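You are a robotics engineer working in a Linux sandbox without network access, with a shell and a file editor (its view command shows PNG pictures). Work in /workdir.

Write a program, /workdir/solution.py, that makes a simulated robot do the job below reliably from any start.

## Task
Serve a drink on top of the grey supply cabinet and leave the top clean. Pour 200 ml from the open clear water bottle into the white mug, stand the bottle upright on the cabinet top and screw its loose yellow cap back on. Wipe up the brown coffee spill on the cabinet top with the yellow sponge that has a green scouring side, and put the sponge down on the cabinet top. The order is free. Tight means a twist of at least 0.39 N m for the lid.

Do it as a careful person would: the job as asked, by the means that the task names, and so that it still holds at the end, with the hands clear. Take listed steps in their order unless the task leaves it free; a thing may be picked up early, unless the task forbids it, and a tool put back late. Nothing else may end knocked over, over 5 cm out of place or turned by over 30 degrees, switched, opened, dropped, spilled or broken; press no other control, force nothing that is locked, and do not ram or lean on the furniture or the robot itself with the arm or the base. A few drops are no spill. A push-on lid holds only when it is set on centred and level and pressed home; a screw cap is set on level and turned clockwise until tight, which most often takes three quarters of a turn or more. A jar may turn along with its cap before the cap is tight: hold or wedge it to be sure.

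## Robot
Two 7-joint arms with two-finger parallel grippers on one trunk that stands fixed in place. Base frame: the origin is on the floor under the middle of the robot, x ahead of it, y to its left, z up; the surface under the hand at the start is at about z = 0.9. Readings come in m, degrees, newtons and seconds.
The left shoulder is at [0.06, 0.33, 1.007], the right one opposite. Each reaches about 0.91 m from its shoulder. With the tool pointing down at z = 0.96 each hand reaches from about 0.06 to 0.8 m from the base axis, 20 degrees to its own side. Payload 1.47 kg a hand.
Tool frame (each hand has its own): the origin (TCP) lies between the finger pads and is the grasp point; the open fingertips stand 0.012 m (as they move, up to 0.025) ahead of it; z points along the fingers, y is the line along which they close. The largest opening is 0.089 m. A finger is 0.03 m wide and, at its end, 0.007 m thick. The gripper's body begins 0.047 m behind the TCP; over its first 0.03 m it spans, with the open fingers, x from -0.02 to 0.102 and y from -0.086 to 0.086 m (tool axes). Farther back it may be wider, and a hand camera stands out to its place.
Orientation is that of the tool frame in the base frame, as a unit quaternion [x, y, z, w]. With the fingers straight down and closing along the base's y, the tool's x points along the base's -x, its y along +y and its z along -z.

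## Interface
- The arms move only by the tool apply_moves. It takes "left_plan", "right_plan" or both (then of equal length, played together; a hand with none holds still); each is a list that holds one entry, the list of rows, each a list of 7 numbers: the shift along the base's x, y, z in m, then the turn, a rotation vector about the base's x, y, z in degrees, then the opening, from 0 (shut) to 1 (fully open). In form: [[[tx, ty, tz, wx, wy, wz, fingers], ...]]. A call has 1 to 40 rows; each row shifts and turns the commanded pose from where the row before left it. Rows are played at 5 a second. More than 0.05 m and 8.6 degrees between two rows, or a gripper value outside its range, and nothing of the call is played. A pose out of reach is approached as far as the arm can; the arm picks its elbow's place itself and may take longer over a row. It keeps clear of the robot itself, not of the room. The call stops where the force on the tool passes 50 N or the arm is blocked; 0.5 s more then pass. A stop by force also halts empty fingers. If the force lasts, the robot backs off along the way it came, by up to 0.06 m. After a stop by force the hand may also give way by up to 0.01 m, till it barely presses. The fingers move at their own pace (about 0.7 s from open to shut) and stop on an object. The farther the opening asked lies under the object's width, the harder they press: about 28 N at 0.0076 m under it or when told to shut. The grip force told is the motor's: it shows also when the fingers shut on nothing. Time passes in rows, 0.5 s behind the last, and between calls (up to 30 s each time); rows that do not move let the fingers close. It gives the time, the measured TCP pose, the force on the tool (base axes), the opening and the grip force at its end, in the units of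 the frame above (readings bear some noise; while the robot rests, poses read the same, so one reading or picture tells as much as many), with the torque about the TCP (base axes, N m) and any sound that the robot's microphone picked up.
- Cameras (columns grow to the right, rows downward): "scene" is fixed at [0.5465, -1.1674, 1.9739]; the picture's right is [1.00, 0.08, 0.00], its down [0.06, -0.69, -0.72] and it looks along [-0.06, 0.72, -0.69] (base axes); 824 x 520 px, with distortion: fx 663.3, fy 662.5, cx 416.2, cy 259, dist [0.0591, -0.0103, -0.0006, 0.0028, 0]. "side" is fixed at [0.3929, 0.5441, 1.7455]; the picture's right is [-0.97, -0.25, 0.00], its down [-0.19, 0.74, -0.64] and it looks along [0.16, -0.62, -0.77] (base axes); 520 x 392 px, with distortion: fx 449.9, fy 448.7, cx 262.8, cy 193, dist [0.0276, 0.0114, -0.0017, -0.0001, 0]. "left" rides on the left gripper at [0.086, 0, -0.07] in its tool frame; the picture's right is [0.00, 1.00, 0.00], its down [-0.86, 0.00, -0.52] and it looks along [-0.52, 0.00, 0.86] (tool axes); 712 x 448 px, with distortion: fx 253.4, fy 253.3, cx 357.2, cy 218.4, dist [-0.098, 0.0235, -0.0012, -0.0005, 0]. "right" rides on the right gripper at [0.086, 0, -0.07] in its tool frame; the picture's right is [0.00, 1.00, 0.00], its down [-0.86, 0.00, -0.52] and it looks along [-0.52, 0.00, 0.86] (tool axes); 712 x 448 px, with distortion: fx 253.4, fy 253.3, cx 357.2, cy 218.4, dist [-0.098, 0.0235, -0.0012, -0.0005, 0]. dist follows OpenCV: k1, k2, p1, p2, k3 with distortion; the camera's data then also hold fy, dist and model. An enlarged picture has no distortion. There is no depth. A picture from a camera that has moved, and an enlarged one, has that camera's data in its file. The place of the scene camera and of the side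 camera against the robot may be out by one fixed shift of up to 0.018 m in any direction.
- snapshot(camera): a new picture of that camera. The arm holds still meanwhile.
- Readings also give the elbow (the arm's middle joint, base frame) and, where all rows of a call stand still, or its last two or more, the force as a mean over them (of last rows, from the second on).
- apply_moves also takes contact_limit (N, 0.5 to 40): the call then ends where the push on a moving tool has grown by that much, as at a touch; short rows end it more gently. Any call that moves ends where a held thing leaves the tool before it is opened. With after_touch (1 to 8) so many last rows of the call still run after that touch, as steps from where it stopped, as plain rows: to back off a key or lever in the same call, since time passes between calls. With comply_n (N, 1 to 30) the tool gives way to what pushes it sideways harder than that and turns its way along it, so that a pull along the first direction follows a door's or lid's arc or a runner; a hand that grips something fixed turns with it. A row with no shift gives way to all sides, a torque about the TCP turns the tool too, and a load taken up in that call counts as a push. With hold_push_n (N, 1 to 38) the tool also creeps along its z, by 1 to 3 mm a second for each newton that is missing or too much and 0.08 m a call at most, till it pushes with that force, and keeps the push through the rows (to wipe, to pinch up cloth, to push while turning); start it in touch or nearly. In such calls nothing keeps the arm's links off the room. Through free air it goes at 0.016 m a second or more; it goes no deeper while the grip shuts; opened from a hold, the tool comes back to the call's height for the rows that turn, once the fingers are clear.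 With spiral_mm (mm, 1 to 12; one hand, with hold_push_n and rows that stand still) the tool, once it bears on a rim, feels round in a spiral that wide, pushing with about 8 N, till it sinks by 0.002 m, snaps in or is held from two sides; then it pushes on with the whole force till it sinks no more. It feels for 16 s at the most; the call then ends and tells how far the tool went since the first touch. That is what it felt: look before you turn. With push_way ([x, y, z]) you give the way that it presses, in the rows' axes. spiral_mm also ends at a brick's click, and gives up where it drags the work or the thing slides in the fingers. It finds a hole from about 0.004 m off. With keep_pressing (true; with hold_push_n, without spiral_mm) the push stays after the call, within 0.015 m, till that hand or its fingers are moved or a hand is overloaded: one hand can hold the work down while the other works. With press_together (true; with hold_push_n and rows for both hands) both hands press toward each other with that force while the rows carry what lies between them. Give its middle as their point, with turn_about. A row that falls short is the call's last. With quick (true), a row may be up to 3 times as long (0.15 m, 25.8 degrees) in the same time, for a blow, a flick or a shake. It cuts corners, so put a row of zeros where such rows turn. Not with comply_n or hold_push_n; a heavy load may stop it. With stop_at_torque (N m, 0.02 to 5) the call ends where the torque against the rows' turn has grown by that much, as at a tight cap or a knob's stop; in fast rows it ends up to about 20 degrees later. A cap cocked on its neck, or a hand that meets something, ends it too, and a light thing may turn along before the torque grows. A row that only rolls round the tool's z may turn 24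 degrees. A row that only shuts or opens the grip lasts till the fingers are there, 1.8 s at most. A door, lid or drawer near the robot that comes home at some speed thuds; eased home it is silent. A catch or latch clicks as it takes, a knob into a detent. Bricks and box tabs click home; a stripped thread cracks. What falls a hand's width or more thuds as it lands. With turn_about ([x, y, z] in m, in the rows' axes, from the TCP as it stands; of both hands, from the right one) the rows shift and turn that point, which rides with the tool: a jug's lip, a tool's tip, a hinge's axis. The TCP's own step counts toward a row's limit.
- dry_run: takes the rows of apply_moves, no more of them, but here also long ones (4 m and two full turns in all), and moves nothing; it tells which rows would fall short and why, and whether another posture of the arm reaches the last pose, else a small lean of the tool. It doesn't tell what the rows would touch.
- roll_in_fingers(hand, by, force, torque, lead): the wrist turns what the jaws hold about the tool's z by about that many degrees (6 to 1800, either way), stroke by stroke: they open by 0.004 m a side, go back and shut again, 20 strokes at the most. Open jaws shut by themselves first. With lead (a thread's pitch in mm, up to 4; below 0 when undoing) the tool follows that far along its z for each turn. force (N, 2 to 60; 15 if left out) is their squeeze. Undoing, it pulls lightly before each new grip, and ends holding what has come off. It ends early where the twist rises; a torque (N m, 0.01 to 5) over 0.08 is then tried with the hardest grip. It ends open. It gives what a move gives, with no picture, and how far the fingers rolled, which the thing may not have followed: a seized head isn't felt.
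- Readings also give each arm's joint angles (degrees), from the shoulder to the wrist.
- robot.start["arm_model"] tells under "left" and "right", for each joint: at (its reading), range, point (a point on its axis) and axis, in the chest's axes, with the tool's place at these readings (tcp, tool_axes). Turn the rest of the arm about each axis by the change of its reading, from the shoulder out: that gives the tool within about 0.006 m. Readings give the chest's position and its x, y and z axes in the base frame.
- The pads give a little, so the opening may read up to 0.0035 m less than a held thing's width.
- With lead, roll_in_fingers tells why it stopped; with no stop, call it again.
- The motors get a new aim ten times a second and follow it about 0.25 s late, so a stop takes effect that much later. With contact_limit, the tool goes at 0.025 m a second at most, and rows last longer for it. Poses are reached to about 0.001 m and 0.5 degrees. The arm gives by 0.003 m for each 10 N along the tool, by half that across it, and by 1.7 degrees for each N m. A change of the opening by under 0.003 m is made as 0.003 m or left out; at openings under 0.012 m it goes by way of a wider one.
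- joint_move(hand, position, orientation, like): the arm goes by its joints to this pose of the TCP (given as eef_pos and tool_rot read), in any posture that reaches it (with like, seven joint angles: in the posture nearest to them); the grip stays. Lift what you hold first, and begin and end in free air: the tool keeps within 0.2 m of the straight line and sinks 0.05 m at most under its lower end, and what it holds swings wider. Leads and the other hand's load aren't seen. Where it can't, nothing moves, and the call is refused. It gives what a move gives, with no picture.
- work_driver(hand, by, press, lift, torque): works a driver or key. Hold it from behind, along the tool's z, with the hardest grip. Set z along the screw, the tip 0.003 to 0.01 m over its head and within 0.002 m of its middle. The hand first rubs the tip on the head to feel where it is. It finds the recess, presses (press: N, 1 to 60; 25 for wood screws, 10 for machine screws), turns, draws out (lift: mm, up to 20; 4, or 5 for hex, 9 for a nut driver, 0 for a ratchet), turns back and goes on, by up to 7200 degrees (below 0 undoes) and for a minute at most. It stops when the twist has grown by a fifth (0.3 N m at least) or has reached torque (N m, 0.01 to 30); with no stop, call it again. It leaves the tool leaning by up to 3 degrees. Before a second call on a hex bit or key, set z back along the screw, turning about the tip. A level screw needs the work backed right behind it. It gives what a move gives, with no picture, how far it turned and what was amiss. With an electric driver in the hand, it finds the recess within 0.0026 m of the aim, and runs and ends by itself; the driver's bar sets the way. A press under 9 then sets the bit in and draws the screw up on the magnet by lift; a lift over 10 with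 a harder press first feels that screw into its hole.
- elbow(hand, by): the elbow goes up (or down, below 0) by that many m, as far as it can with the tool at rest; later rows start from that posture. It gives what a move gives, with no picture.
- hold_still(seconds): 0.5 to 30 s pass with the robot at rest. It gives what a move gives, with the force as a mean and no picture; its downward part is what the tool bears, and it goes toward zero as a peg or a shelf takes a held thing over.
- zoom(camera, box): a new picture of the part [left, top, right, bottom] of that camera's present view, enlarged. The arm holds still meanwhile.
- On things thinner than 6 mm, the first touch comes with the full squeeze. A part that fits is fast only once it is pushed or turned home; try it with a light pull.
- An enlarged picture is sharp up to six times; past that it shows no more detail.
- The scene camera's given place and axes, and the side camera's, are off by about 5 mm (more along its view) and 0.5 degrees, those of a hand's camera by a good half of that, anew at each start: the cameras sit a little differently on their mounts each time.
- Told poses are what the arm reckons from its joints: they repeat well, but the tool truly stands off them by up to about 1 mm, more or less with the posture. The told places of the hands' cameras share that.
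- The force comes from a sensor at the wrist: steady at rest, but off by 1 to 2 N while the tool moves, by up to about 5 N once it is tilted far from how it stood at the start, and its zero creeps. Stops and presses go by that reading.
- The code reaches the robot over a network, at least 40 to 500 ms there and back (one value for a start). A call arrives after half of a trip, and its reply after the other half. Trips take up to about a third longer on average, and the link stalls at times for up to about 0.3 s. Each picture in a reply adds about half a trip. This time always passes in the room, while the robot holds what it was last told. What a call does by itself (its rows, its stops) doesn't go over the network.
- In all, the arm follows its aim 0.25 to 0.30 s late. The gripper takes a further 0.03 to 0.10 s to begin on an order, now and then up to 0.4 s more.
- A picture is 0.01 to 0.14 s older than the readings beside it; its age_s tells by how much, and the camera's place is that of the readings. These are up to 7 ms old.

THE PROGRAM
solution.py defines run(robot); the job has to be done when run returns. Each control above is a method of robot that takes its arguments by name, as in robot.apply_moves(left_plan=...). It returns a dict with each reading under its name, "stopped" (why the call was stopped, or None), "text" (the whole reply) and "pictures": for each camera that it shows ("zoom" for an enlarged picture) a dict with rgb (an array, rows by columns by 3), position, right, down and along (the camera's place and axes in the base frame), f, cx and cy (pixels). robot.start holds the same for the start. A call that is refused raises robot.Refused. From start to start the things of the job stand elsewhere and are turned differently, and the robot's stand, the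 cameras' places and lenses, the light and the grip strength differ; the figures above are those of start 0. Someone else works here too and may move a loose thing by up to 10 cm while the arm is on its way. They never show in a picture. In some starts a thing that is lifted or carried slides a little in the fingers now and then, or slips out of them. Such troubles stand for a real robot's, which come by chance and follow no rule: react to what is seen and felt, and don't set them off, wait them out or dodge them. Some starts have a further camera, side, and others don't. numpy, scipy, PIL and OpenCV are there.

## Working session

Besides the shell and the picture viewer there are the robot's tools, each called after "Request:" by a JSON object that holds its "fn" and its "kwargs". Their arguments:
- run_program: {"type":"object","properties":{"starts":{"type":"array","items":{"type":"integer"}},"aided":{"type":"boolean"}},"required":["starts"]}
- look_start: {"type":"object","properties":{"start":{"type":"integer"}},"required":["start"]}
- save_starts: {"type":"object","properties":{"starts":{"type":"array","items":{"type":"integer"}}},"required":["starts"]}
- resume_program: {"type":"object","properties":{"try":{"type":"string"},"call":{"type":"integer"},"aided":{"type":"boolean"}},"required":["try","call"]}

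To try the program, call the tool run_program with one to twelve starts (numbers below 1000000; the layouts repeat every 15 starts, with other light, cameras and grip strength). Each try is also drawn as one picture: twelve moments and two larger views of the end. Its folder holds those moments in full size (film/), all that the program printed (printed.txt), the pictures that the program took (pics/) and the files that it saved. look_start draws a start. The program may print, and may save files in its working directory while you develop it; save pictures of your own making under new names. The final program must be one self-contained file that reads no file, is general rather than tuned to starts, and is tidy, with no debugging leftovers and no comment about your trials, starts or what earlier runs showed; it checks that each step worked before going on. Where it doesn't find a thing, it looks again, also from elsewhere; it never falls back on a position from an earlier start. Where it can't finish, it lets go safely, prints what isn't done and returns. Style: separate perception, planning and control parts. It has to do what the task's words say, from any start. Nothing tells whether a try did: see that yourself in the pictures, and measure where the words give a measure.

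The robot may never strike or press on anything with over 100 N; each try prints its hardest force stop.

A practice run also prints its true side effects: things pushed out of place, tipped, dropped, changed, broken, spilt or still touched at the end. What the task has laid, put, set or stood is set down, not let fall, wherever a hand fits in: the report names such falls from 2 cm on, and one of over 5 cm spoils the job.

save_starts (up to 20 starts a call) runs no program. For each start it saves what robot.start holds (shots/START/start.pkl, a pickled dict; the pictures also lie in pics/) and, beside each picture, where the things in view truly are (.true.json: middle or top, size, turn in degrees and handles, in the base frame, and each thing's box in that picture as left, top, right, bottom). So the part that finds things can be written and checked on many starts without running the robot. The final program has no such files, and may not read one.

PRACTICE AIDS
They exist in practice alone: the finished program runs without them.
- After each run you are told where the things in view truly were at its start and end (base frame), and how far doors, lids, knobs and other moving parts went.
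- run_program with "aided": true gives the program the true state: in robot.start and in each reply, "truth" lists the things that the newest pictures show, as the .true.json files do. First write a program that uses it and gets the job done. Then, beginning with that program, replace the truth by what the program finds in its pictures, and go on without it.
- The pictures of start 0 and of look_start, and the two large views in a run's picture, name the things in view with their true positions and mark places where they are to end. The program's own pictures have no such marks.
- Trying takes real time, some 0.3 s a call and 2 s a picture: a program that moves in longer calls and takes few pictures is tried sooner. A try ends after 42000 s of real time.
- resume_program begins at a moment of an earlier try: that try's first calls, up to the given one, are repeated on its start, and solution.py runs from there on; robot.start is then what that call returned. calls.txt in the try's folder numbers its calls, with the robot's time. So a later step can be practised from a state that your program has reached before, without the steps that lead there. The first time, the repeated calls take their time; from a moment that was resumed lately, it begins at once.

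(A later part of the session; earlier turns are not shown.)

```bash
cd /workdir && ls && wc -l dev/src/* && ls data runs 2>/dev/null
```

```text
data
dev
keep
pics
runs
shots
solution.py
start0
view
  348 dev/src/a_models.py
  418 dev/src/b_perception.py
  248 dev/src/c_planning.py
  403 dev/src/d_control.py
  229 dev/src/e_job.py
 1646 total
data:
008
009
010
011
015
016
021_start0
021_start2
022_start2
023_start2
arm.pkl
survey

runs:
002_start0
003_start1
004_start1
005_start1
006_start1
007_start1
008_start1
009_start1
010_start1
011_start1
012_start0
012_start1
012_start2
012_start3
012_start4
012_start5
012_start6
012_start7
013_start10
013_start11
013_start12
013_start13
013_start14
013_start8
013_start9
014_start7
015_start1
016_start1
017_start1
018_start1
019_start1
020_start1
021_start0
021_start2
022_start2
023_start2
```

```bash
cd /workdir && cat dev/src/a_models.py
```

```text
"""Serve a drink: wipe up the coffee, pour 200 ml into the mug, stand the bottle down and screw its cap on.

The parts are models (robot and things), perception, planning, control and the job itself.
Lengths are in metres, angles in degrees and volumes in millilitres. A pose is a 4 x 4 matrix in the base
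frame; most functions take whole arrays of poses.
"""
import collections
import functools
import itertools
import re
from dataclasses import dataclass, field, replace

import cv2
import numpy as np
from scipy import ndimage, optimize
from scipy.spatial import cKDTree
from scipy.spatial.transform import Rotation

# ======================================================================================================
# Models
# ======================================================================================================

X, Y, Z = np.eye(3)
HANDS = ("left", "right")
OTHER = {"left": "right", "right": "left"}

TOP = 0.9
CABINET_SIZE = np.array([0.44, 0.74])
WALL_GAP = 0.012
SERVING, SERVING_SLACK = 200.0, 6.0
CAP_TORQUE = 0.39

OPEN = 0.0887
CAMERA_PLACE = np.array([0.086, 0.0, -0.07])
CAMERA_TILT = 31.1

MUG_HEIGHT, MUG_OUTER, MUG_INNER, MUG_FLOOR = 0.095, 0.041, 0.037, 0.007
MUG_HANDLE = np.array([[0.050, 0, 0.079], [0.058, 0, 0.079], [0.066, 0, 0.074], [0.071, 0, 0.063]])
BOTTLE_HEIGHT, BOTTLE_RADIUS, BOTTLE_MOUTH, BOTTLE_GRAMS = 0.213, 0.032, 0.0125, 20.0
BOTTLE_PROFILE = ([0.0, 0.133, 0.187, 0.213], [0.032, 0.032, 0.0135, 0.0135])
BOTTLE_FIRST_TOUCH, BOTTLE_SQUEEZE = 0.0625, 16.5  # a harder squeeze leaves a dent in the thin wall
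CAP_HEIGHT, CAP_RADIUS, CAP_SEAT, CAP_PITCH_MM = 0.013, 0.016, 0.204, 2.7
SPONGE_SIZE = np.array([0.09, 0.06, 0.032])

# The yellow cylinders by which bottle and cap are measured: radius, lower and upper height.
BANDS = {"bottle": (0.015, 0.197, 0.202), "cap": (CAP_RADIUS, 0.0, CAP_HEIGHT)}

# Each thing as upright rounded boxes: middle along its own x, half length, half width, rounding, foot, top.
SOLIDS = {
    "mug": [(0, 0, 0, MUG_OUTER, 0, MUG_HEIGHT), (0.055, 0.015, 0, 0.007, 0.015, 0.086)],
    "bottle": [(0, 0, 0, 0.032, 0, 0.15), (0, 0, 0, 0.026, 0.15, 0.175), (0, 0, 0, 0.018, 0.175, 0.217)],
    "cap": [(0, 0, 0, CAP_RADIUS, 0, CAP_HEIGHT)],
    "sponge": [(0, 0.041, 0.026, 0.004, 0, 0.032)],
    "sprayer": [(0, 0.028, 0.003, 0.028, 0, 0.17), (0, 0, 0, 0.03, 0.17, 0.2), (0.007, 0.038, 0, 0.017, 0.195, 0.275)],
}

# The things that are carried, as spheres (x, y, z, radius) in their own frame.
SPHERES = {
    "bottle": np.array(
        [(0, 0, z, 0.033) for z in np.linspace(0.033, 0.133, 7)]
        + [(0.022 * np.cos(a), 0.022 * np.sin(a), 0.01, 0.01) for a in np.radians(np.arange(0, 360, 45))]
        + [(0, 0, 0.148, 0.027), (0, 0, 0.162, 0.022), (0, 0, 0.176, 0.018), (0, 0, 0.194, 0.0165), (0, 0, 0.203, 0.014)]),
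    "cap": np.array([(0.01 * np.cos(a), 0.01 * np.sin(a), 0.0065, 0.0065) for a in np.radians(np.arange(0, 360, 60))]),
    "sponge": np.array(list(itertools.product(np.linspace(-0.036, 0.036, 5), (-0.021, 0, 0.021), (0.01, 0.022), [0.01]))),
}


class Trouble(Exception):
    """A step did not work as it should."""


def vectors(x, y, z):
    return np.stack(np.broadcast_arrays(x, y, z), -1).astype(float)


def heading(angle):
    return vectors(np.cos(np.radians(angle)), np.sin(np.radians(angle)), 0)


def bearing(vector):
    return np.degrees(np.arctan2(vector[..., 1], vector[..., 0]))


def length(vector):
    return np.sqrt(np.sum(np.square(vector), -1))


def combinations(*values):
    """Every combination of the values, as one flat array for each of them."""
    return [grid.ravel() for grid in np.meshgrid(*values, indexing="ij")]


def shift(vector):
    vector = np.asarray(vector, float)
    pose = np.tile(np.eye(4), vector.shape[:-1] + (1, 1))
    pose[..., :3, 3] = vector
    return pose


def turn(axis, angle):
    vector = np.radians(angle)[..., None] * np.asarray(axis, float)
    pose = shift(np.zeros(vector.shape))
    pose[..., :3, :3] = Rotation.from_rotvec(vector.reshape(-1, 3)).as_matrix().reshape(vector.shape + (3,))
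    return pose


def origin(pose):
    return pose[..., :3, 3]


def inverse(pose):
    return np.linalg.inv(pose)


def raised(pose, height):
    return shift(vectors(0, 0, height)) @ pose


def transform(pose, points):
    return points @ np.swapaxes(pose[..., :3, :3], -1, -2) + pose[..., None, :3, 3]


def rotation_between(start, goal):
    """The rotation vector, in degrees about the base's axes, that takes one pose's axes to the other's."""
    change = goal[..., :3, :3] @ np.swapaxes(start[..., :3, :3], -1, -2)
    return Rotation.from_matrix(change.reshape(-1, 3, 3)).as_rotvec(degrees=True).reshape(change.shape[:-1])


def between(start, goal, shares):
    """Poses at these shares of the straight way from start to goal."""
    shares = np.asarray(shares, float)[:, None]
    poses = turn(rotation_between(start, goal)[..., None, :] * shares, 1.0) @ start[..., None, :, :]
    poses[..., :3, 3] = origin(start)[..., None, :] + (origin(goal) - origin(start))[..., None, :] * shares
    return poses


def chain(poses, steps):
    """The way through a list of poses, with so many steps for each leg."""
    poses = np.broadcast_arrays(*poses)
    shares = np.arange(1, steps + 1) / steps
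    legs = [between(start, goal, shares) for start, goal in zip(poses, poses[1:])]
    return np.concatenate([poses[0][..., None, :, :]] + legs, -3)


def standing(x, y, yaw=0.0):
    """The pose of a thing that stands on the cabinet top; a thing's origin is the middle of its foot."""
    return shift(vectors(x, y, TOP)) @ turn(Z, yaw)


def hand_pose(position, azimuth, pitch=90.0):
    """At pitch 0 the fingers point to the azimuth, camera on top; at 90 they point down, camera to the azimuth."""
    level = np.array([[0, 0, 1, 0], [0, -1, 0, 0], [1, 0, 0, 0], [0, 0, 0, 1]], float)
    return shift(position) @ turn(Z, azimuth) @ turn(Y, pitch) @ level


def circle(radius, count=48):
    return radius * heading(np.arange(count) * 360 / count)


def placed(pose, spheres):
    centres = transform(pose, spheres[:, :3])
    return np.concatenate([centres, np.broadcast_to(spheres[:, 3:], centres.shape[:-1] + (1,))], -1)


def fingertips(width):
    """How far the fingertips stand ahead of the TCP; they swing forward as the jaws close."""
    return np.sqrt(0.0547 ** 2 - (0.035 - (OPEN - width) / 2) ** 2) - 0.03


def hand_spheres(width):
    """The gripper with its camera and the wrist's last link, as spheres in the tool frame."""
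    half, tip = width / 2, fingertips(width)
    root, link = complex(0.035, -0.091), complex(half - 0.009, tip + 0.03)
    pivot, knuckle = root + link, root + link * complex(0.051, 0.018) / complex(0.0355, 0.042)
    heel = complex(half + 0.0115, tip - 0.047)
    linkage = np.r_[np.linspace(heel, pivot, 3), np.linspace(pivot, knuckle, 3)[1:], np.linspace(knuckle, root, 4)[1:3]]
    side = [(x, half + 0.007, tip - 0.0075 - back, 0.0075) for x in (-0.008, 0.008) for back in np.linspace(0, 0.04, 5)]
    side += [(0, point.real, point.imag, 0.008) for point in linkage]
    side += [(0, point.real, point.imag, 0.012) for point in (heel - 0.3 * link, heel - 0.6 * link)]
    side += [(x, y, -0.065, 0.018) for x in (-0.007, 0.007) for y in (0.011, 0.033)]
    side += [(0, 0.023, -0.092, 0.029), (0, 0.016, -0.12, 0.033), (0, 0.01, -0.148, 0.038)]
    middle = [(-0.043, 0, -0.096, 0.018), (-0.043, 0, -0.114, 0.018), (0, 0, -0.178, 0.056)]
    middle += [(0, 0, z, 0.043) for z in (-0.22, -0.25, -0.28)]
    middle += [(0.05, 0, -0.118, 0.011), (0.07, 0, -0.104, 0.011), (0.092, 0, -0.085, 0.019)]
    return np.array(side + [(x, -y, z, r) for x, y, z, r in side] + middle)


class Arm:
    """The kinematics of one arm. Joint angles are in radians here."""

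    def __init__(self, model, chest):
        self.zero = np.radians(model["at"])
        self.low, self.high = np.radians(np.array(model["range"]) + [7, -7]).T.copy()
        self.low[[3, 5]] = np.radians([28, 14])  # keep the elbow and the wrist from going straight
        self.points, axes = np.array(model["point"]) + chest, np.array(model["axis"])
        self.axes = axes / length(axes)[:, None]
        self.crosses = np.array([np.cross(np.eye(3), axis) for axis in self.axes])
        self.tool = shift(np.array(model["tcp"]) + chest)
        self.tool[:3, :3] = Rotation.from_matrix(np.array(model["tool_axes"]).T).as_matrix()
        self.shoulder = self.points[0]

    def forward(self, angles):
        """The tool poses, and a point on each joint's axis with that axis."""
        change = (angles - self.zero)[..., None, None]
        turns = np.eye(3) + np.sin(change) * self.crosses + (1 - np.cos(change)) * (self.crosses @ self.crosses)
        pose, points, axes = shift(np.zeros((len(angles), 3))), [], []
        for joint in range(7):
            points.append(pose[:, :3, :3] @ self.points[joint] + origin(pose))
            axes.append(pose[:, :3, :3] @ self.axes[joint])
            pose[:, :3, :3] = pose[:, :3, :3] @ turns[:, joint]
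            pose[:, :3, 3] = points[-1] - pose[:, :3, :3] @ self.points[joint]
        return pose @ self.tool, np.stack(points, 1), np.stack(axes, 1)

    def solve(self, goals, angles, rounds=8):
        """Joint angles near the given ones for these tool poses, and whether they get there."""
        low, high = np.minimum(self.low, angles), np.maximum(self.high, angles)
        angles, todo = np.array(angles), np.arange(len(goals))
        for _ in range(rounds):
            pose, points, axes = self.forward(angles[todo])
            error = np.c_[origin(goals[todo]) - origin(pose), 0.3 * np.radians(rotation_between(pose, goals[todo]))]
            short = length(error) > 0.001
            todo = todo[short]
            if not len(todo):
                break
            rates = np.concatenate([np.cross(axes, origin(pose)[:, None] - points), 0.3 * axes], 2)[short]
            step = rates @ np.linalg.solve(np.swapaxes(rates, 1, 2) @ rates + 1e-4 * np.eye(6), error[short, :, None])
            step = step[..., 0] * np.minimum(1, 0.4 / (np.abs(step).max(1) + 1e-9))
            angles[todo] = np.clip(angles[todo] + step, low[todo], high[todo])
        return angles, ~np.isin(np.arange(len(goals)), todo)

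    def follow(self, ways, angles):
        """Joint angles along each way of tool poses, and whether the arm keeps to it."""
        angles = np.array(np.broadcast_to(angles, (len(ways), 7)))
        postures, alive = [], np.ones(len(ways), bool)
        for step in range(ways.shape[1]):
            if alive.any():
                angles[alive], alive[alive.copy()] = self.solve(ways[alive, step], angles[alive])
            postures.append(angles.copy())
        return np.stack(postures, 1), alive

    def reach(self, start, angles, goals):
        """The postures in which the arm, coming from this pose and posture, is likely to arrive at the goals."""
        angles = np.tile(angles, (len(goals), 1))
        for poses in np.swapaxes(between(start, goals, np.linspace(0.1, 1, 10)), 0, 1):
            angles, there = self.solve(poses, angles, 4)
        wound = ~there & (np.abs(angles[:, 6]) > 0.95 * self.high[6])
        angles[wound, 6] *= -0.7
        return self.solve(goals, angles, 15)[0]

    def spheres(self, angles):
        """Wrist, forearm and elbow as spheres in the base frame."""
        _, points, axes = self.forward(angles)
        elbow, wrist = points[:, 3], points[:, 5]
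        inward = axes[:, 4] * np.sign(np.sum(axes[:, 4] * (elbow - wrist), 1))[:, None]
        bulge, waist = wrist + 0.075 * axes[:, 5], wrist + 0.17 * inward
        centres = [wrist - 0.015 * axes[:, 5], wrist + 0.03 * axes[:, 5], bulge]
        centres += list(np.linspace(bulge, waist, 4)[1:]) + list(np.linspace(waist, elbow, 4)[1:])
        centres += list(np.linspace(elbow, points[:, 1], 4)[1:3])
        radii = np.r_[[0.048] * 8, [0.06] * 3]
        return np.concatenate([np.stack(centres, 1), np.tile(radii[:, None], (len(angles), 1, 1))], 2)


class Water:
    """The water in bottle and mug. It runs over the bottle's lip as over a weir: with the square of its head."""

    TILTS, HEADS = np.arange(0.0, 112.0), np.arange(0.0, 0.0201, 0.0005)
    WEIR = 1.8e5

    def __init__(self):
        x, z = combinations(np.arange(-0.0315, 0.032, 0.0005), np.arange(0.002, BOTTLE_HEIGHT, 0.0005))
        inner = np.interp(z, *BOTTLE_PROFILE) - 0.001
        cells = 2 * np.sqrt(np.maximum(inner ** 2 - x ** 2, 0)) * 0.0005 ** 2 * 1e6
        over_lip = ((z - BOTTLE_HEIGHT) * np.cos(a) - (x - BOTTLE_MOUTH) * np.sin(a) for a in np.radians(self.TILTS))
        self.volumes = np.array([np.histogram(heights, np.r_[-1, self.HEADS], weights=cells)[0].cumsum() for heights in over_lip])
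        self.kept = self.served = 0.0

    def flow(self, tilt):
        """The millilitres a second that leave the bottle at this tilt."""
        volumes = [np.interp(tilt, self.TILTS, column) for column in self.volumes.T]
        return self.WEIR * np.interp(self.kept, volumes, self.HEADS) ** 2

    def tilt_for(self, flow, later=0.0):
        """The tilt that gives this flow once so many more millilitres have left the bottle."""
        volumes = np.array([np.interp(np.sqrt(flow / self.WEIR), self.HEADS, row) for row in self.volumes])
        return float(np.interp(later - self.kept, -volumes, self.TILTS))

    def run(self, tilts, seconds):
        for tilt in tilts:
            poured = self.flow(tilt) * seconds / len(tilts)
            self.kept, self.served = self.kept - poured, self.served + poured

    def correct(self, level):
        """Takes in a reading of the mug: water that came faster than reckoned tells of a fuller bottle."""
        self.kept += 0.3 * (level - self.served)
        self.served = level


@dataclass
class Scene:
    """What is known of the cabinet top: its corners, the poses of the things on it and its covered patches."""
    low: np.ndarray
    high: np.ndarray
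    things: dict = field(default_factory=dict)
    cloth: np.ndarray = field(default_factory=lambda: np.zeros((0, 3)))
    spill: np.ndarray = field(default_factory=lambda: np.zeros((0, 3)))

    def distance(self, points, skip=()):
        """How far these points are from the things on the top."""
        least = np.full(points.shape[:-1], np.inf)
        for name in self.things.keys() - set(skip):
            x, y, z = np.moveaxis((points - origin(self.things[name])) @ self.things[name][:3, :3], -1, 0)
            for middle, half_x, half_y, rounding, foot, top in SOLIDS[name]:
                level = np.hypot(np.maximum(np.abs(x - middle) - half_x, 0), np.maximum(np.abs(y) - half_y, 0)) - rounding
                upright = np.maximum(foot - z, z - top)
                outside = np.hypot(np.maximum(level, 0), np.maximum(upright, 0))
                least = np.minimum(least, outside + np.minimum(np.maximum(level, upright), 0))
        return least

    def room_distance(self, points):
        """How far these points are from the wall behind the cabinet and from what stands to its right."""
        x, y = points[..., 0], points[..., 1]
        beside = np.hypot(np.maximum(self.low[0] - x, 0), np.maximum(y - self.low[1] + 0.02, 0))
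        return np.minimum(self.high[0] + WALL_GAP - x, beside)

    def hides(self, eye, points, skip=()):
        sights = points[..., None, :] + (eye - points)[..., None, :] * np.linspace(0, 0.8, 25)[:, None]
        return self.distance(sights, skip).min(-1) < 0.006


@dataclass
class Hand:
    """An arm as it stands, and what it carries; the grip is the pose of that thing in the tool frame."""
    arm: Arm
    pose: np.ndarray = None
    angles: np.ndarray = None
    width: float = OPEN
    squeeze: float = 0.0
    load: str = None
    grip: np.ndarray = None

    def tool_spheres(self):
        spheres = hand_spheres(self.width)
        return np.r_[spheres, placed(self.grip, SPHERES[self.load])] if self.load else spheres

    def spheres(self):
        return np.r_[placed(self.pose, self.tool_spheres()), self.arm.spheres(self.angles[None])[0]]
```

```bash
cd /workdir && cat dev/src/b_perception.py
```

```text
# ======================================================================================================
# Perception
# ======================================================================================================

def ramp(values, zero, one):
    return np.clip((values - zero) / (one - zero), 0, 1)


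def mean_seen(values, axis=0):
    """The mean of the values that are not NaN, and NaN where there is none."""
    values = np.asarray(values)
    count = np.isfinite(values).sum(axis)
    return np.where(count > 0, np.nansum(values, axis) / np.maximum(count, 1), np.nan)


def climb(score, start, steps):
    """The values near the start at which the score is highest."""
    options = {"initial_simplex": np.r_[np.zeros((1, len(start))), np.eye(len(start))], "xatol": 0.05, "fatol": np.inf}
    best = optimize.minimize(lambda units: -score(start + units * steps), 0 * start, method="Nelder-Mead", options=options)
    return start + best.x * steps


def white_balance(rgb):
    """The gains that make a picture's commonest tint, that of the grey surfaces, neutral."""
    pixels = cv2.blur(rgb.astype(np.float32), (5, 5))[::4, ::4].reshape(-1, 3)
    pixels = pixels[(pixels.min(1) > 0.5 * np.median(pixels)) & (pixels.max(1) < 245)]
    tints, tint = np.log(pixels / pixels[:, 1:2]), np.zeros(3)
    for window in (0.25, 0.15, 0.08, 0.05):
        near = length(tints - tint) < window
        if near.any():
            tint = np.median(tints[near], 0)
    return np.exp(-tint).astype(np.float32)


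class View:
    """A picture with its camera's geometry, its colour layers and the spheres that stand in its way."""

    DEPTH_MAP = (128, 80)

    def __init__(self, picture, gains, blockers):
        self.place = np.array(picture["position"], float)
        self.axes = np.array([picture[name] for name in ("right", "down", "along")], float)
        self.focal = np.array([picture["f"], picture.get("fy", picture["f"])], float)
        self.centre = np.array([picture["cx"], picture["cy"]], float)
        self.lens = np.array(picture.get("dist", np.zeros(5)), float)
        self.size = np.array(picture["rgb"].shape[1::-1])
        self.span = 1.25 * np.maximum(self.centre, self.size - self.centre) / self.focal
        self.free = self.free_depths(blockers)
        self.layers = self.colour_layers(picture["rgb"].astype(np.float32) * gains)

    @staticmethod
    def colour_layers(rgb):
        light = np.log(rgb.sum(2) + 9)
        red, green, blue = np.moveaxis(cv2.GaussianBlur(rgb, (0, 0), 0.6), 2, 0)
        total = red + green + blue + 9
        warm, amber = (red - green) / total, (green - blue) / total
        hue = warm / np.maximum(amber, 0.02)
        return {
            "light": light, "warm": warm, "tan": warm + amber,
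            "yellow": ramp(amber, 0.06, 0.15) * ramp(hue, 0.85, 0.65) * ramp(hue, -0.15, 0.05),
            "brown": ramp(warm + amber, 0.1, 0.2) * ramp(hue, 0.55, 0.75),
            "green": ramp(warm, -0.04, -0.11) * ramp(amber, 0.04, 0.09),
            "teal": ramp(warm, -0.07, -0.15) * ramp(np.abs(amber), 0.07, 0.04),
            "blue": ramp(amber, -0.03, -0.065) * ramp(warm, -0.015, -0.04),
        }

    def free_depths(self, blockers):
        """A coarse map of how far each line of sight runs before it meets a blocker."""
        spans = [np.linspace(-span, span, count) for span, count in zip(self.span, self.DEPTH_MAP)]
        rays = vectors(*np.meshgrid(*spans), 1)
        centres = (blockers[:, :3] - self.place) @ self.axes.T
        ahead = (centres[:, 2] > 0) & (length(centres) > blockers[:, 3] + 0.01)
        centres, radii = centres[ahead], blockers[ahead, 3] + 0.003
        along = (rays / length(rays)[..., None]) @ centres.T
        hit = (along > 0) & (length(centres) ** 2 - along ** 2 < radii ** 2)
        return np.where(hit, along, np.inf).min(-1, initial=np.inf)

    def slopes(self, points):
        local = (points - self.place) @ self.axes.T
        return np.clip(local[..., :2] / np.maximum(local[..., 2:], 1e-6), -self.span, self.span), length(local)

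    def distort(self, slopes):
        k1, k2, p1, p2, k3 = self.lens
        u, v = slopes[..., 0], slopes[..., 1]
        r2 = u * u + v * v
        gain = 1 + r2 * (k1 + r2 * (k2 + r2 * k3)) + 2 * (p1 * v + p2 * u)
        return np.stack([u * gain + p2 * r2, v * gain + p1 * r2], -1) * self.focal + self.centre

    def project(self, points):
        return self.distort(self.slopes(points)[0])

    def rays(self, pixels):
        """The lines of sight of these pixels, in the base's axes."""
        slopes = (pixels - self.centre) / self.focal
        for _ in range(12):
            slopes = slopes + (pixels - self.distort(slopes)) / self.focal
        return vectors(*slopes.T, 1) @ self.axes

    def yellow_blobs(self):
        """For each whole yellow blob: the lines of sight of its outline, its solidity and the colours around it."""
        mask = ndimage.binary_closing(self.layers["yellow"] > 0.3, iterations=2, border_value=0)
        labels, _ = ndimage.label(mask, np.ones((3, 3)))
        blobs = []
        for index, window in enumerate(ndimage.find_objects(labels), 1):
            extent = max(part.stop - part.start for part in window)
            if extent < 8 or any(part.start <= 2 or part.stop >= size - 2 for part, size in zip(window, mask.shape)):
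                continue
            reach = 3 + min(extent // 6, 12)
            window = tuple(slice(max(part.start - reach, 0), part.stop + reach) for part in window)
            blob = ndimage.binary_fill_holes(labels[window] == index)
            around = ndimage.binary_dilation(blob, iterations=reach) & ~ndimage.binary_dilation(blob)
            outline = np.argwhere(blob & ~ndimage.binary_erosion(blob))[:, ::-1] + [window[1].start, window[0].start]
            corners = (outline[:, None] + circle(0.3, 4)[:, :2]).reshape(-1, 2)
            solidity = blob.sum() / cv2.contourArea(cv2.convexHull(np.float32(corners)))
            neighbours = {name: layer[window][around].mean() for name, layer in self.layers.items()}
            blobs.append((self.rays(corners), solidity, neighbours))
        return blobs

    def sample(self, layer, points):
        """A layer's values at these points of the room, NaN where the picture does not show them."""
        slopes, distance = self.slopes(points)
        pixels = self.distort(slopes)
        cells = np.rint((slopes / self.span + 1) / 2 * (np.array(self.DEPTH_MAP) - 1)).astype(int)
        seen = np.all((pixels >= 0) & (pixels <= self.size - 1), -1) & (distance < self.free[cells[..., 1], cells[..., 0]])
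        values = np.full(seen.shape, np.nan, np.float32)
        values[seen] = ndimage.map_coordinates(self.layers[layer], pixels[seen].T[::-1], order=1)
        return values


class Grid:
    """A level grid onto which pictures are projected, so that things at its height show in their true size."""

    def __init__(self, low, high, step=0.002):
        self.step = step
        self.x, self.y = np.meshgrid(np.arange(low[0], high[0], step), np.arange(low[1], high[1], step), indexing="ij")

    def contains(self, point):
        return self.x[0, 0] < point[0] < self.x[-1, 0] and self.y[0, 0] < point[1] < self.y[0, -1]

    def points(self, height=0.0):
        return vectors(self.x, self.y, TOP + height)

    def maps(self, views, layer, height):
        points = self.points(height)
        return [view.sample(layer, points) for view in views]

    def ring_mean(self, values, inner, outer):
        """The mean over a ring around each cell, NaN where much of the ring is not seen."""
        reach = int(outer / self.step) + 1
        radius = self.step * np.hypot(*np.mgrid[-reach:reach + 1, -reach:reach + 1])
        kernel = ((radius >= inner) & (radius <= outer)).astype(np.float32)
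        total, seen = (cv2.filter2D(image, -1, kernel / kernel.sum(), borderType=cv2.BORDER_CONSTANT)
                       for image in (np.nan_to_num(values), np.isfinite(values).astype(np.float32)))
        return np.where(seen > 0.6, total / np.maximum(seen, 0.6), np.nan)

    def best_place(self, scores, least):
        """The place on which the views' scores agree, or None. Each view may be out by a few millimetres."""
        reach = 2 * int(0.004 / self.step) + 1
        known = [np.nan_to_num(score, nan=-1) for score in scores]
        widened = [np.where(np.isnan(score), np.nan, ndimage.maximum_filter(filled, reach))
                   for score, filled in zip(scores, known)]
        agreed = np.nansum(widened, 0) / (np.isfinite(widened).sum(0) + 0.1)
        row, column = np.unravel_index(np.argmax(agreed), agreed.shape)
        if agreed[row, column] < least:
            return None
        near = np.hypot(self.x - self.x[row, column], self.y - self.y[row, column]) < 0.009
        places, weights = [], []
        for score in (filled[near] for filled in known if filled[near].max() > least):
            weight = np.maximum(score - 0.8 * score.max(), 0)
            places.append(np.average([self.x[near], self.y[near]], 1, weight))
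            weights.append(score.max() ** 2)
        return np.average(places, 0, weights)

    def patches(self, mask, least_area):
        """The connected patches of a mask as points on the top, largest first."""
        labels, count = ndimage.label(mask)
        sizes = np.bincount(labels.ravel(), minlength=count + 1)[1:]
        points = self.points()
        return [points[labels == index + 1] for index in np.argsort(-sizes) if sizes[index] * self.step ** 2 >= least_area]


Sighting = collections.namedtuple("Sighting", "by_height by_width ratio neighbours")


def evidence(views, layer, points):
    return mean_seen([view.sample(layer, points) for view in views])


def find_cabinet(views):
    """The near right and far left corners of the cabinet top, which is lighter than what lies below it."""
    grid = Grid((0.23, -0.8), (0.95, 0.5))
    maps = np.array(grid.maps(views, "light", 0.0))
    rows, columns = cells = np.rint(CABINET_SIZE / grid.step).astype(int)
    rises = []
    for axis in (0, 1):
        steps = np.clip(np.roll(maps, -2, axis + 1) - np.roll(maps, 2, axis + 1), -0.25, 0.25)
        steps = ndimage.gaussian_filter1d(np.nan_to_num(mean_seen(steps)), 1, axis)
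        stretch = cells[1 - axis]
        rises.append(ndimage.uniform_filter1d(steps, stretch, 1 - axis, origin=-(stretch // 2)))
    front, back = rises[0][:-rows, :-columns], rises[0][rows:, :-columns]
    right, left = rises[1][:-rows, :-columns], rises[1][:-rows, columns:]
    scores = front - left + 0.2 * (np.abs(back) + np.abs(right))
    corner = np.unravel_index(np.argmax(scores), scores.shape)
    low = np.array([grid.x[corner], grid.y[corner]])
    return low, low + CABINET_SIZE


def find_film(views, scene, wiped):
    """The points at the wiped ones where the top is still browner than around them; None if they are hidden."""
    grid = Grid(wiped.min(0) - 0.04, wiped.max(0) + 0.04)
    reach = cKDTree(wiped).query(grid.points())[0]
    residues = []
    for view, tan in zip(views, grid.maps(views, "tan", 0.0)):
        tan = grid.ring_mean(np.where(scene.hides(view.place, grid.points()), np.float32("nan"), tan), 0, 0.004)
        surroundings = tan[(reach > 0.01) & (reach < 0.04) & np.isfinite(tan)]
        if len(surroundings) > 100:
            residues.append(tan - np.median(surroundings))
    if not residues or np.isfinite(mean_seen(residues)[reach < 0.003]).mean() < 0.9:
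        return None
    film = (mean_seen(residues) > 0.016) & (reach < 0.012)
    return np.concatenate(grid.patches(ndimage.binary_opening(film), 6e-5) + [np.zeros((0, 3))])


def sight_bands(view, name, level):
    """Where the yellow blobs of a view would put the cap or the bottle, if its axis is the level's z.

    Each blob gives two places for the thing's foot: one from the known height of its band over the level, one
    from the band's known width. The third value is the ratio of their distances: near 1 for the real thing.
    """
    radius, foot, top = BANDS[name]
    eye = transform(inverse(level), view.place[None])[0]
    for rays, solidity, neighbours in view.yellow_blobs:
        rays = rays @ level[:3, :3]
        middle = bearing(rays.mean(0))
        sideways = (bearing(rays) - middle + 180) % 360 - 180
        spread = np.radians(np.ptp(sideways)) / 2
        if spread > 1.2:
            continue
        way = heading(middle + (sideways.min() + sideways.max()) / 2)
        rises = rays[:, 2] / length(rays[:, :2])
        by_width = radius / np.sin(spread)
        by_height = (foot - eye[2]) / min(rises.min(), -1e-3) + radius
        if name == "cap":
            far = (top - eye[2]) / min(rises.max(), -1e-3) - radius
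            if solidity < 0.85 or abs(far - by_height) > 0.006 + 0.015 * far:
                continue
            by_height = (by_height + far) / 2
        height = eye[2] + rises.mean() * (by_width - radius / 2) - (foot + top) / 2
        places = transform(level, np.array([eye * (X + Y) + by_height * way, eye * (X + Y) + by_width * way + height * Z]))
        yield Sighting(places[0], places[1], by_width / max(by_height, 1e-3), neighbours)


def find_band(views, grid, name):
    """The cap, or the clear bottle by the yellow ring on its neck: the place that most views agree on."""
    backdrops = ("green", "teal") if name == "cap" else ("green", "teal", "brown")
    places = np.array([seen.by_height for view in views for seen in sight_bands(view, name, standing(0, 0))
                       if 0.82 < seen.ratio < 1.25 and grid.contains(seen.by_height)
                       and sum(seen.neighbours[layer] for layer in backdrops) < 0.1])
    if not len(places):
        return None
    agree = length(places[:, None] - places) < 0.015
    best = agree[np.argmax(agree.sum(1))]
    if agree[~best].sum(1).max(initial=0) >= best.sum():
        return None
    return standing(*np.median(places[best], 0)[:2])


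def find_cap(views, grid):
    return find_band(views, grid, "cap")


def find_bottle(views, grid):
    return find_band(views, grid, "bottle")


def rim_scores(grid, light):
    """How much each cell looks like the middle of the mug's bright rim."""
    def moved(offset):
        return ndimage.shift(light, -np.rint(offset[:2] / grid.step), order=0, cval=np.nan)

    total, count = np.zeros(light.shape), np.zeros(light.shape)
    for way in circle(1.0, 32):
        inside, rim, outside = (moved(radius * way) for radius in (0.031, 0.037, 0.043))
        ridge = np.clip((rim - inside) / 0.15, -1, 1) + 0.5 * np.clip((rim - outside) / 0.15, -1, 1)
        total, count = total + np.nan_to_num(ridge), count + np.isfinite(ridge)
    return np.where(count >= 22, total / 1.5 / np.maximum(count, 22), np.nan)


def find_mug(views, grid):
    """The mug by its rim; its x axis points to the handle."""
    place = grid.best_place([rim_scores(grid, light) for light in grid.maps(views, "light", MUG_HEIGHT)], 0.66)
    if place is None:
        return None
    poses = standing(*place, np.arange(0, 360, 4))
    bar, left, right = (np.array([view.sample("light", transform(poses, MUG_HANDLE + aside * Y)) for view in views])
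                        for aside in (0, 0.012, -0.012))
    ridges = np.clip(np.minimum(bar - left, bar - right), -0.05, 0.25)
    scores = ndimage.gaussian_filter1d(np.nan_to_num(mean_seen(mean_seen(ridges), 1)), 1.5, mode="wrap")
    return poses[np.argmax(scores)]


def find_sponge(views, grid):
    """The sponge by its green side; its x axis runs along its length."""
    green = mean_seen(grid.maps(views, "green", SPONGE_SIZE[2] - 0.003))
    for patch in grid.patches(ndimage.binary_opening(green > 0.5, iterations=2), 0.003):
        middle, sides, angle = cv2.minAreaRect(patch[:, :2].astype(np.float32))
        if np.abs(np.sort(sides)[::-1] - SPONGE_SIZE[:2]).max() < 0.012:
            return standing(*middle, angle + 90 * (sides[1] > sides[0]))
    return None


def find_sprayer(views, grid):
    """The spray bottle by its teal label and collar; its x axis points to the nozzle."""
    label, collar = ([grid.ring_mean(teal, 0, radius) for teal in grid.maps(views, "teal", height)]
                     for radius, height in ((0.02, 0.04), (0.011, 0.217)))
    place = grid.best_place([np.sqrt(np.maximum(a, 0) * np.maximum(b, 0)) for a, b in zip(label, collar)], 0.3)
    if place is None:
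        return None
    poses = standing(*place, np.arange(0, 360, 5))
    teal = np.array([[0.05, 0, 0.26], [0.04, 0, 0.22], [0.038, 0, 0.04], [-0.038, 0, 0.04]])
    scores = np.nan_to_num(evidence(views, "teal", transform(poses, teal)), nan=0.3).sum(1)
    return poses[np.argmax(ndimage.gaussian_filter1d(scores, 2, mode="wrap"))]


FINDERS = {"mug": find_mug, "bottle": find_bottle, "cap": find_cap, "sponge": find_sponge, "sprayer": find_sprayer}


def find_patch(views, grid, layer, least_area):
    """The points of the top that a flat thing of that colour covers."""
    mask = np.any([ndimage.binary_opening(values > 0.6, iterations=2) for values in grid.maps(views, layer, 0.0)], 0)
    return np.concatenate(grid.patches(mask, least_area) + [np.zeros((0, 3))])


def measure_from_above(view, name, guess, slack):
    """The foot of the cap or the bottle on the level of the guess and within the slack of it, or None."""
    places = [seen.by_height for seen in sight_bands(view, name, guess) if 0.85 < seen.ratio < 1.2]
    return nearest(places, origin(guess), slack)


def measure_from_side(view, guess, slack):
    """The foot of the bottle, in all three directions, from a camera about level with its ring; or None."""
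    return nearest([seen.by_width for seen in sight_bands(view, "bottle", guess)], origin(guess), slack)


def reconcile(known, seen, eye):
    """Moves a known foot toward the one seen from the side, by as much as the camera's own error cannot explain."""
    along = heading(bearing(seen - eye))
    for way, error in ((along, 0.009), (np.cross(Z, along), 0.002)):
        offset = (seen - known) @ way
        known = known + way * (offset - np.clip(offset, -error, error))
    return known


def measure_held_cap(view, foot):
    """How far the held cap's lower edge stands from its expected middle toward the camera, or None."""
    way = transform(inverse(foot), view.place[None])[0] * (X + Y)
    reaches = np.arange(0.006, 0.03, 0.0001)
    line = reaches[:, None, None] * way / length(way) + np.linspace(-0.002, 0.002, 9)[:, None] * np.cross(Z, way) / length(way)
    pixels = view.project(transform(foot, line.reshape(-1, 3)))
    yellow = ndimage.map_coordinates(view.layers["yellow"], pixels.T[::-1], order=1).reshape(len(reaches), -1).mean(1) > 0.5
    return float(reaches[np.argmin(yellow)]) if yellow[0] and not yellow.all() else None


def measure_closure(view, bottle):
    """The height from the lower edge of the bottle's ring to the top of the cap on it, seen from the side."""
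    eye = transform(inverse(bottle), view.place[None])[0]
    heights = np.arange(0.185, 0.24, 0.0002)
    points = CAP_RADIUS * heading(bearing(eye) + np.arange(-40, 41, 5)) + heights[:, None, None] * Z
    pixels = view.project(transform(bottle, points.reshape(-1, 3)))
    yellow = ndimage.map_coordinates(view.layers["yellow"], pixels.T[::-1], order=1).reshape(len(heights), -1)
    solid = heights[ndimage.binary_opening(yellow.mean(1) > 0.6, iterations=7)]
    return float(np.ptp(solid)) if len(solid) else 0.0


def nearest(places, point, slack):
    return min((place for place in places if length(place - point) < slack), key=lambda p: length(p - point), default=None)


def measure_mug(view, guess):
    """The foot of the mug as this close view shows it, from the outline of its rounded rim, or None."""
    grid = Grid(origin(guess) - 0.065, origin(guess) + 0.065, 0.001)
    place = grid.best_place([rim_scores(grid, grid.maps([view], "light", MUG_HEIGHT)[0])], 0.6)
    if place is None:
        return None
    foot, bead = vectors(*place, TOP), (MUG_OUTER - MUG_INNER) / 2
    angles, sides = np.r_[-95:96:2.5, 100:261:2.5], np.r_[[1] * 77, [-1] * 65]
    ways = heading(bearing(foot - view.place) + angles)
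    core = (MUG_OUTER - bead) * ways + (MUG_HEIGHT - bead) * Z
    normals = np.cross(np.cross(Z, ways), view.place - foot - core)
    normals *= (sides / length(normals))[:, None]

    def contrast(foot, blur):
        rim, beyond = (view.sample("light", foot + core + (bead + aside) * normals) for aside in (-blur, blur))
        return np.nansum(np.clip(rim - beyond, -0.1, 0.5))

    for blur in (0.0016, 0.0008, 0.0004):
        foot = climb(functools.partial(contrast, blur=blur), foot, [2 * blur] * 3)
    return foot


def measure_serving(view, foot, least, most):
    """The millilitres in the mug, within bounds, from the line where the water's tint begins on its far wall; or None."""
    step = 0.00025
    heights = np.arange(MUG_FLOOR + 0.005, MUG_HEIGHT - 0.003, step)
    wall = MUG_INNER * heading(bearing(foot - view.place) + np.arange(-55, 56))
    points = foot + wall + heights[:, None, None] * Z
    sights = view.place - points
    mouth = points + sights * ((foot[2] + MUG_HEIGHT - points[..., 2:]) / sights[..., 2:])
    inside = (length((mouth - foot)[..., :2]) < MUG_INNER - 0.0015) | (heights[:, None] > MUG_HEIGHT - 0.015)
    warm = np.where(inside, view.sample("warm", points), np.nan)
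    bands = np.mean([np.roll(warm, offset, 0) for offset in range(-4, 5)], 0)
    steps = np.clip(bands[10:] - bands[:-10], -0.02, 0.04)[4:-4]
    volumes = np.pi * MUG_INNER ** 2 * (heights[9:-9] - MUG_FLOOR) * 1e6
    strength = np.where((np.isfinite(steps).sum(1) >= 25) & (volumes > least) & (volumes < most), mean_seen(steps, 1), 0)
    return float(volumes[np.argmax(strength)]) if strength.max() > 0.007 else None
```

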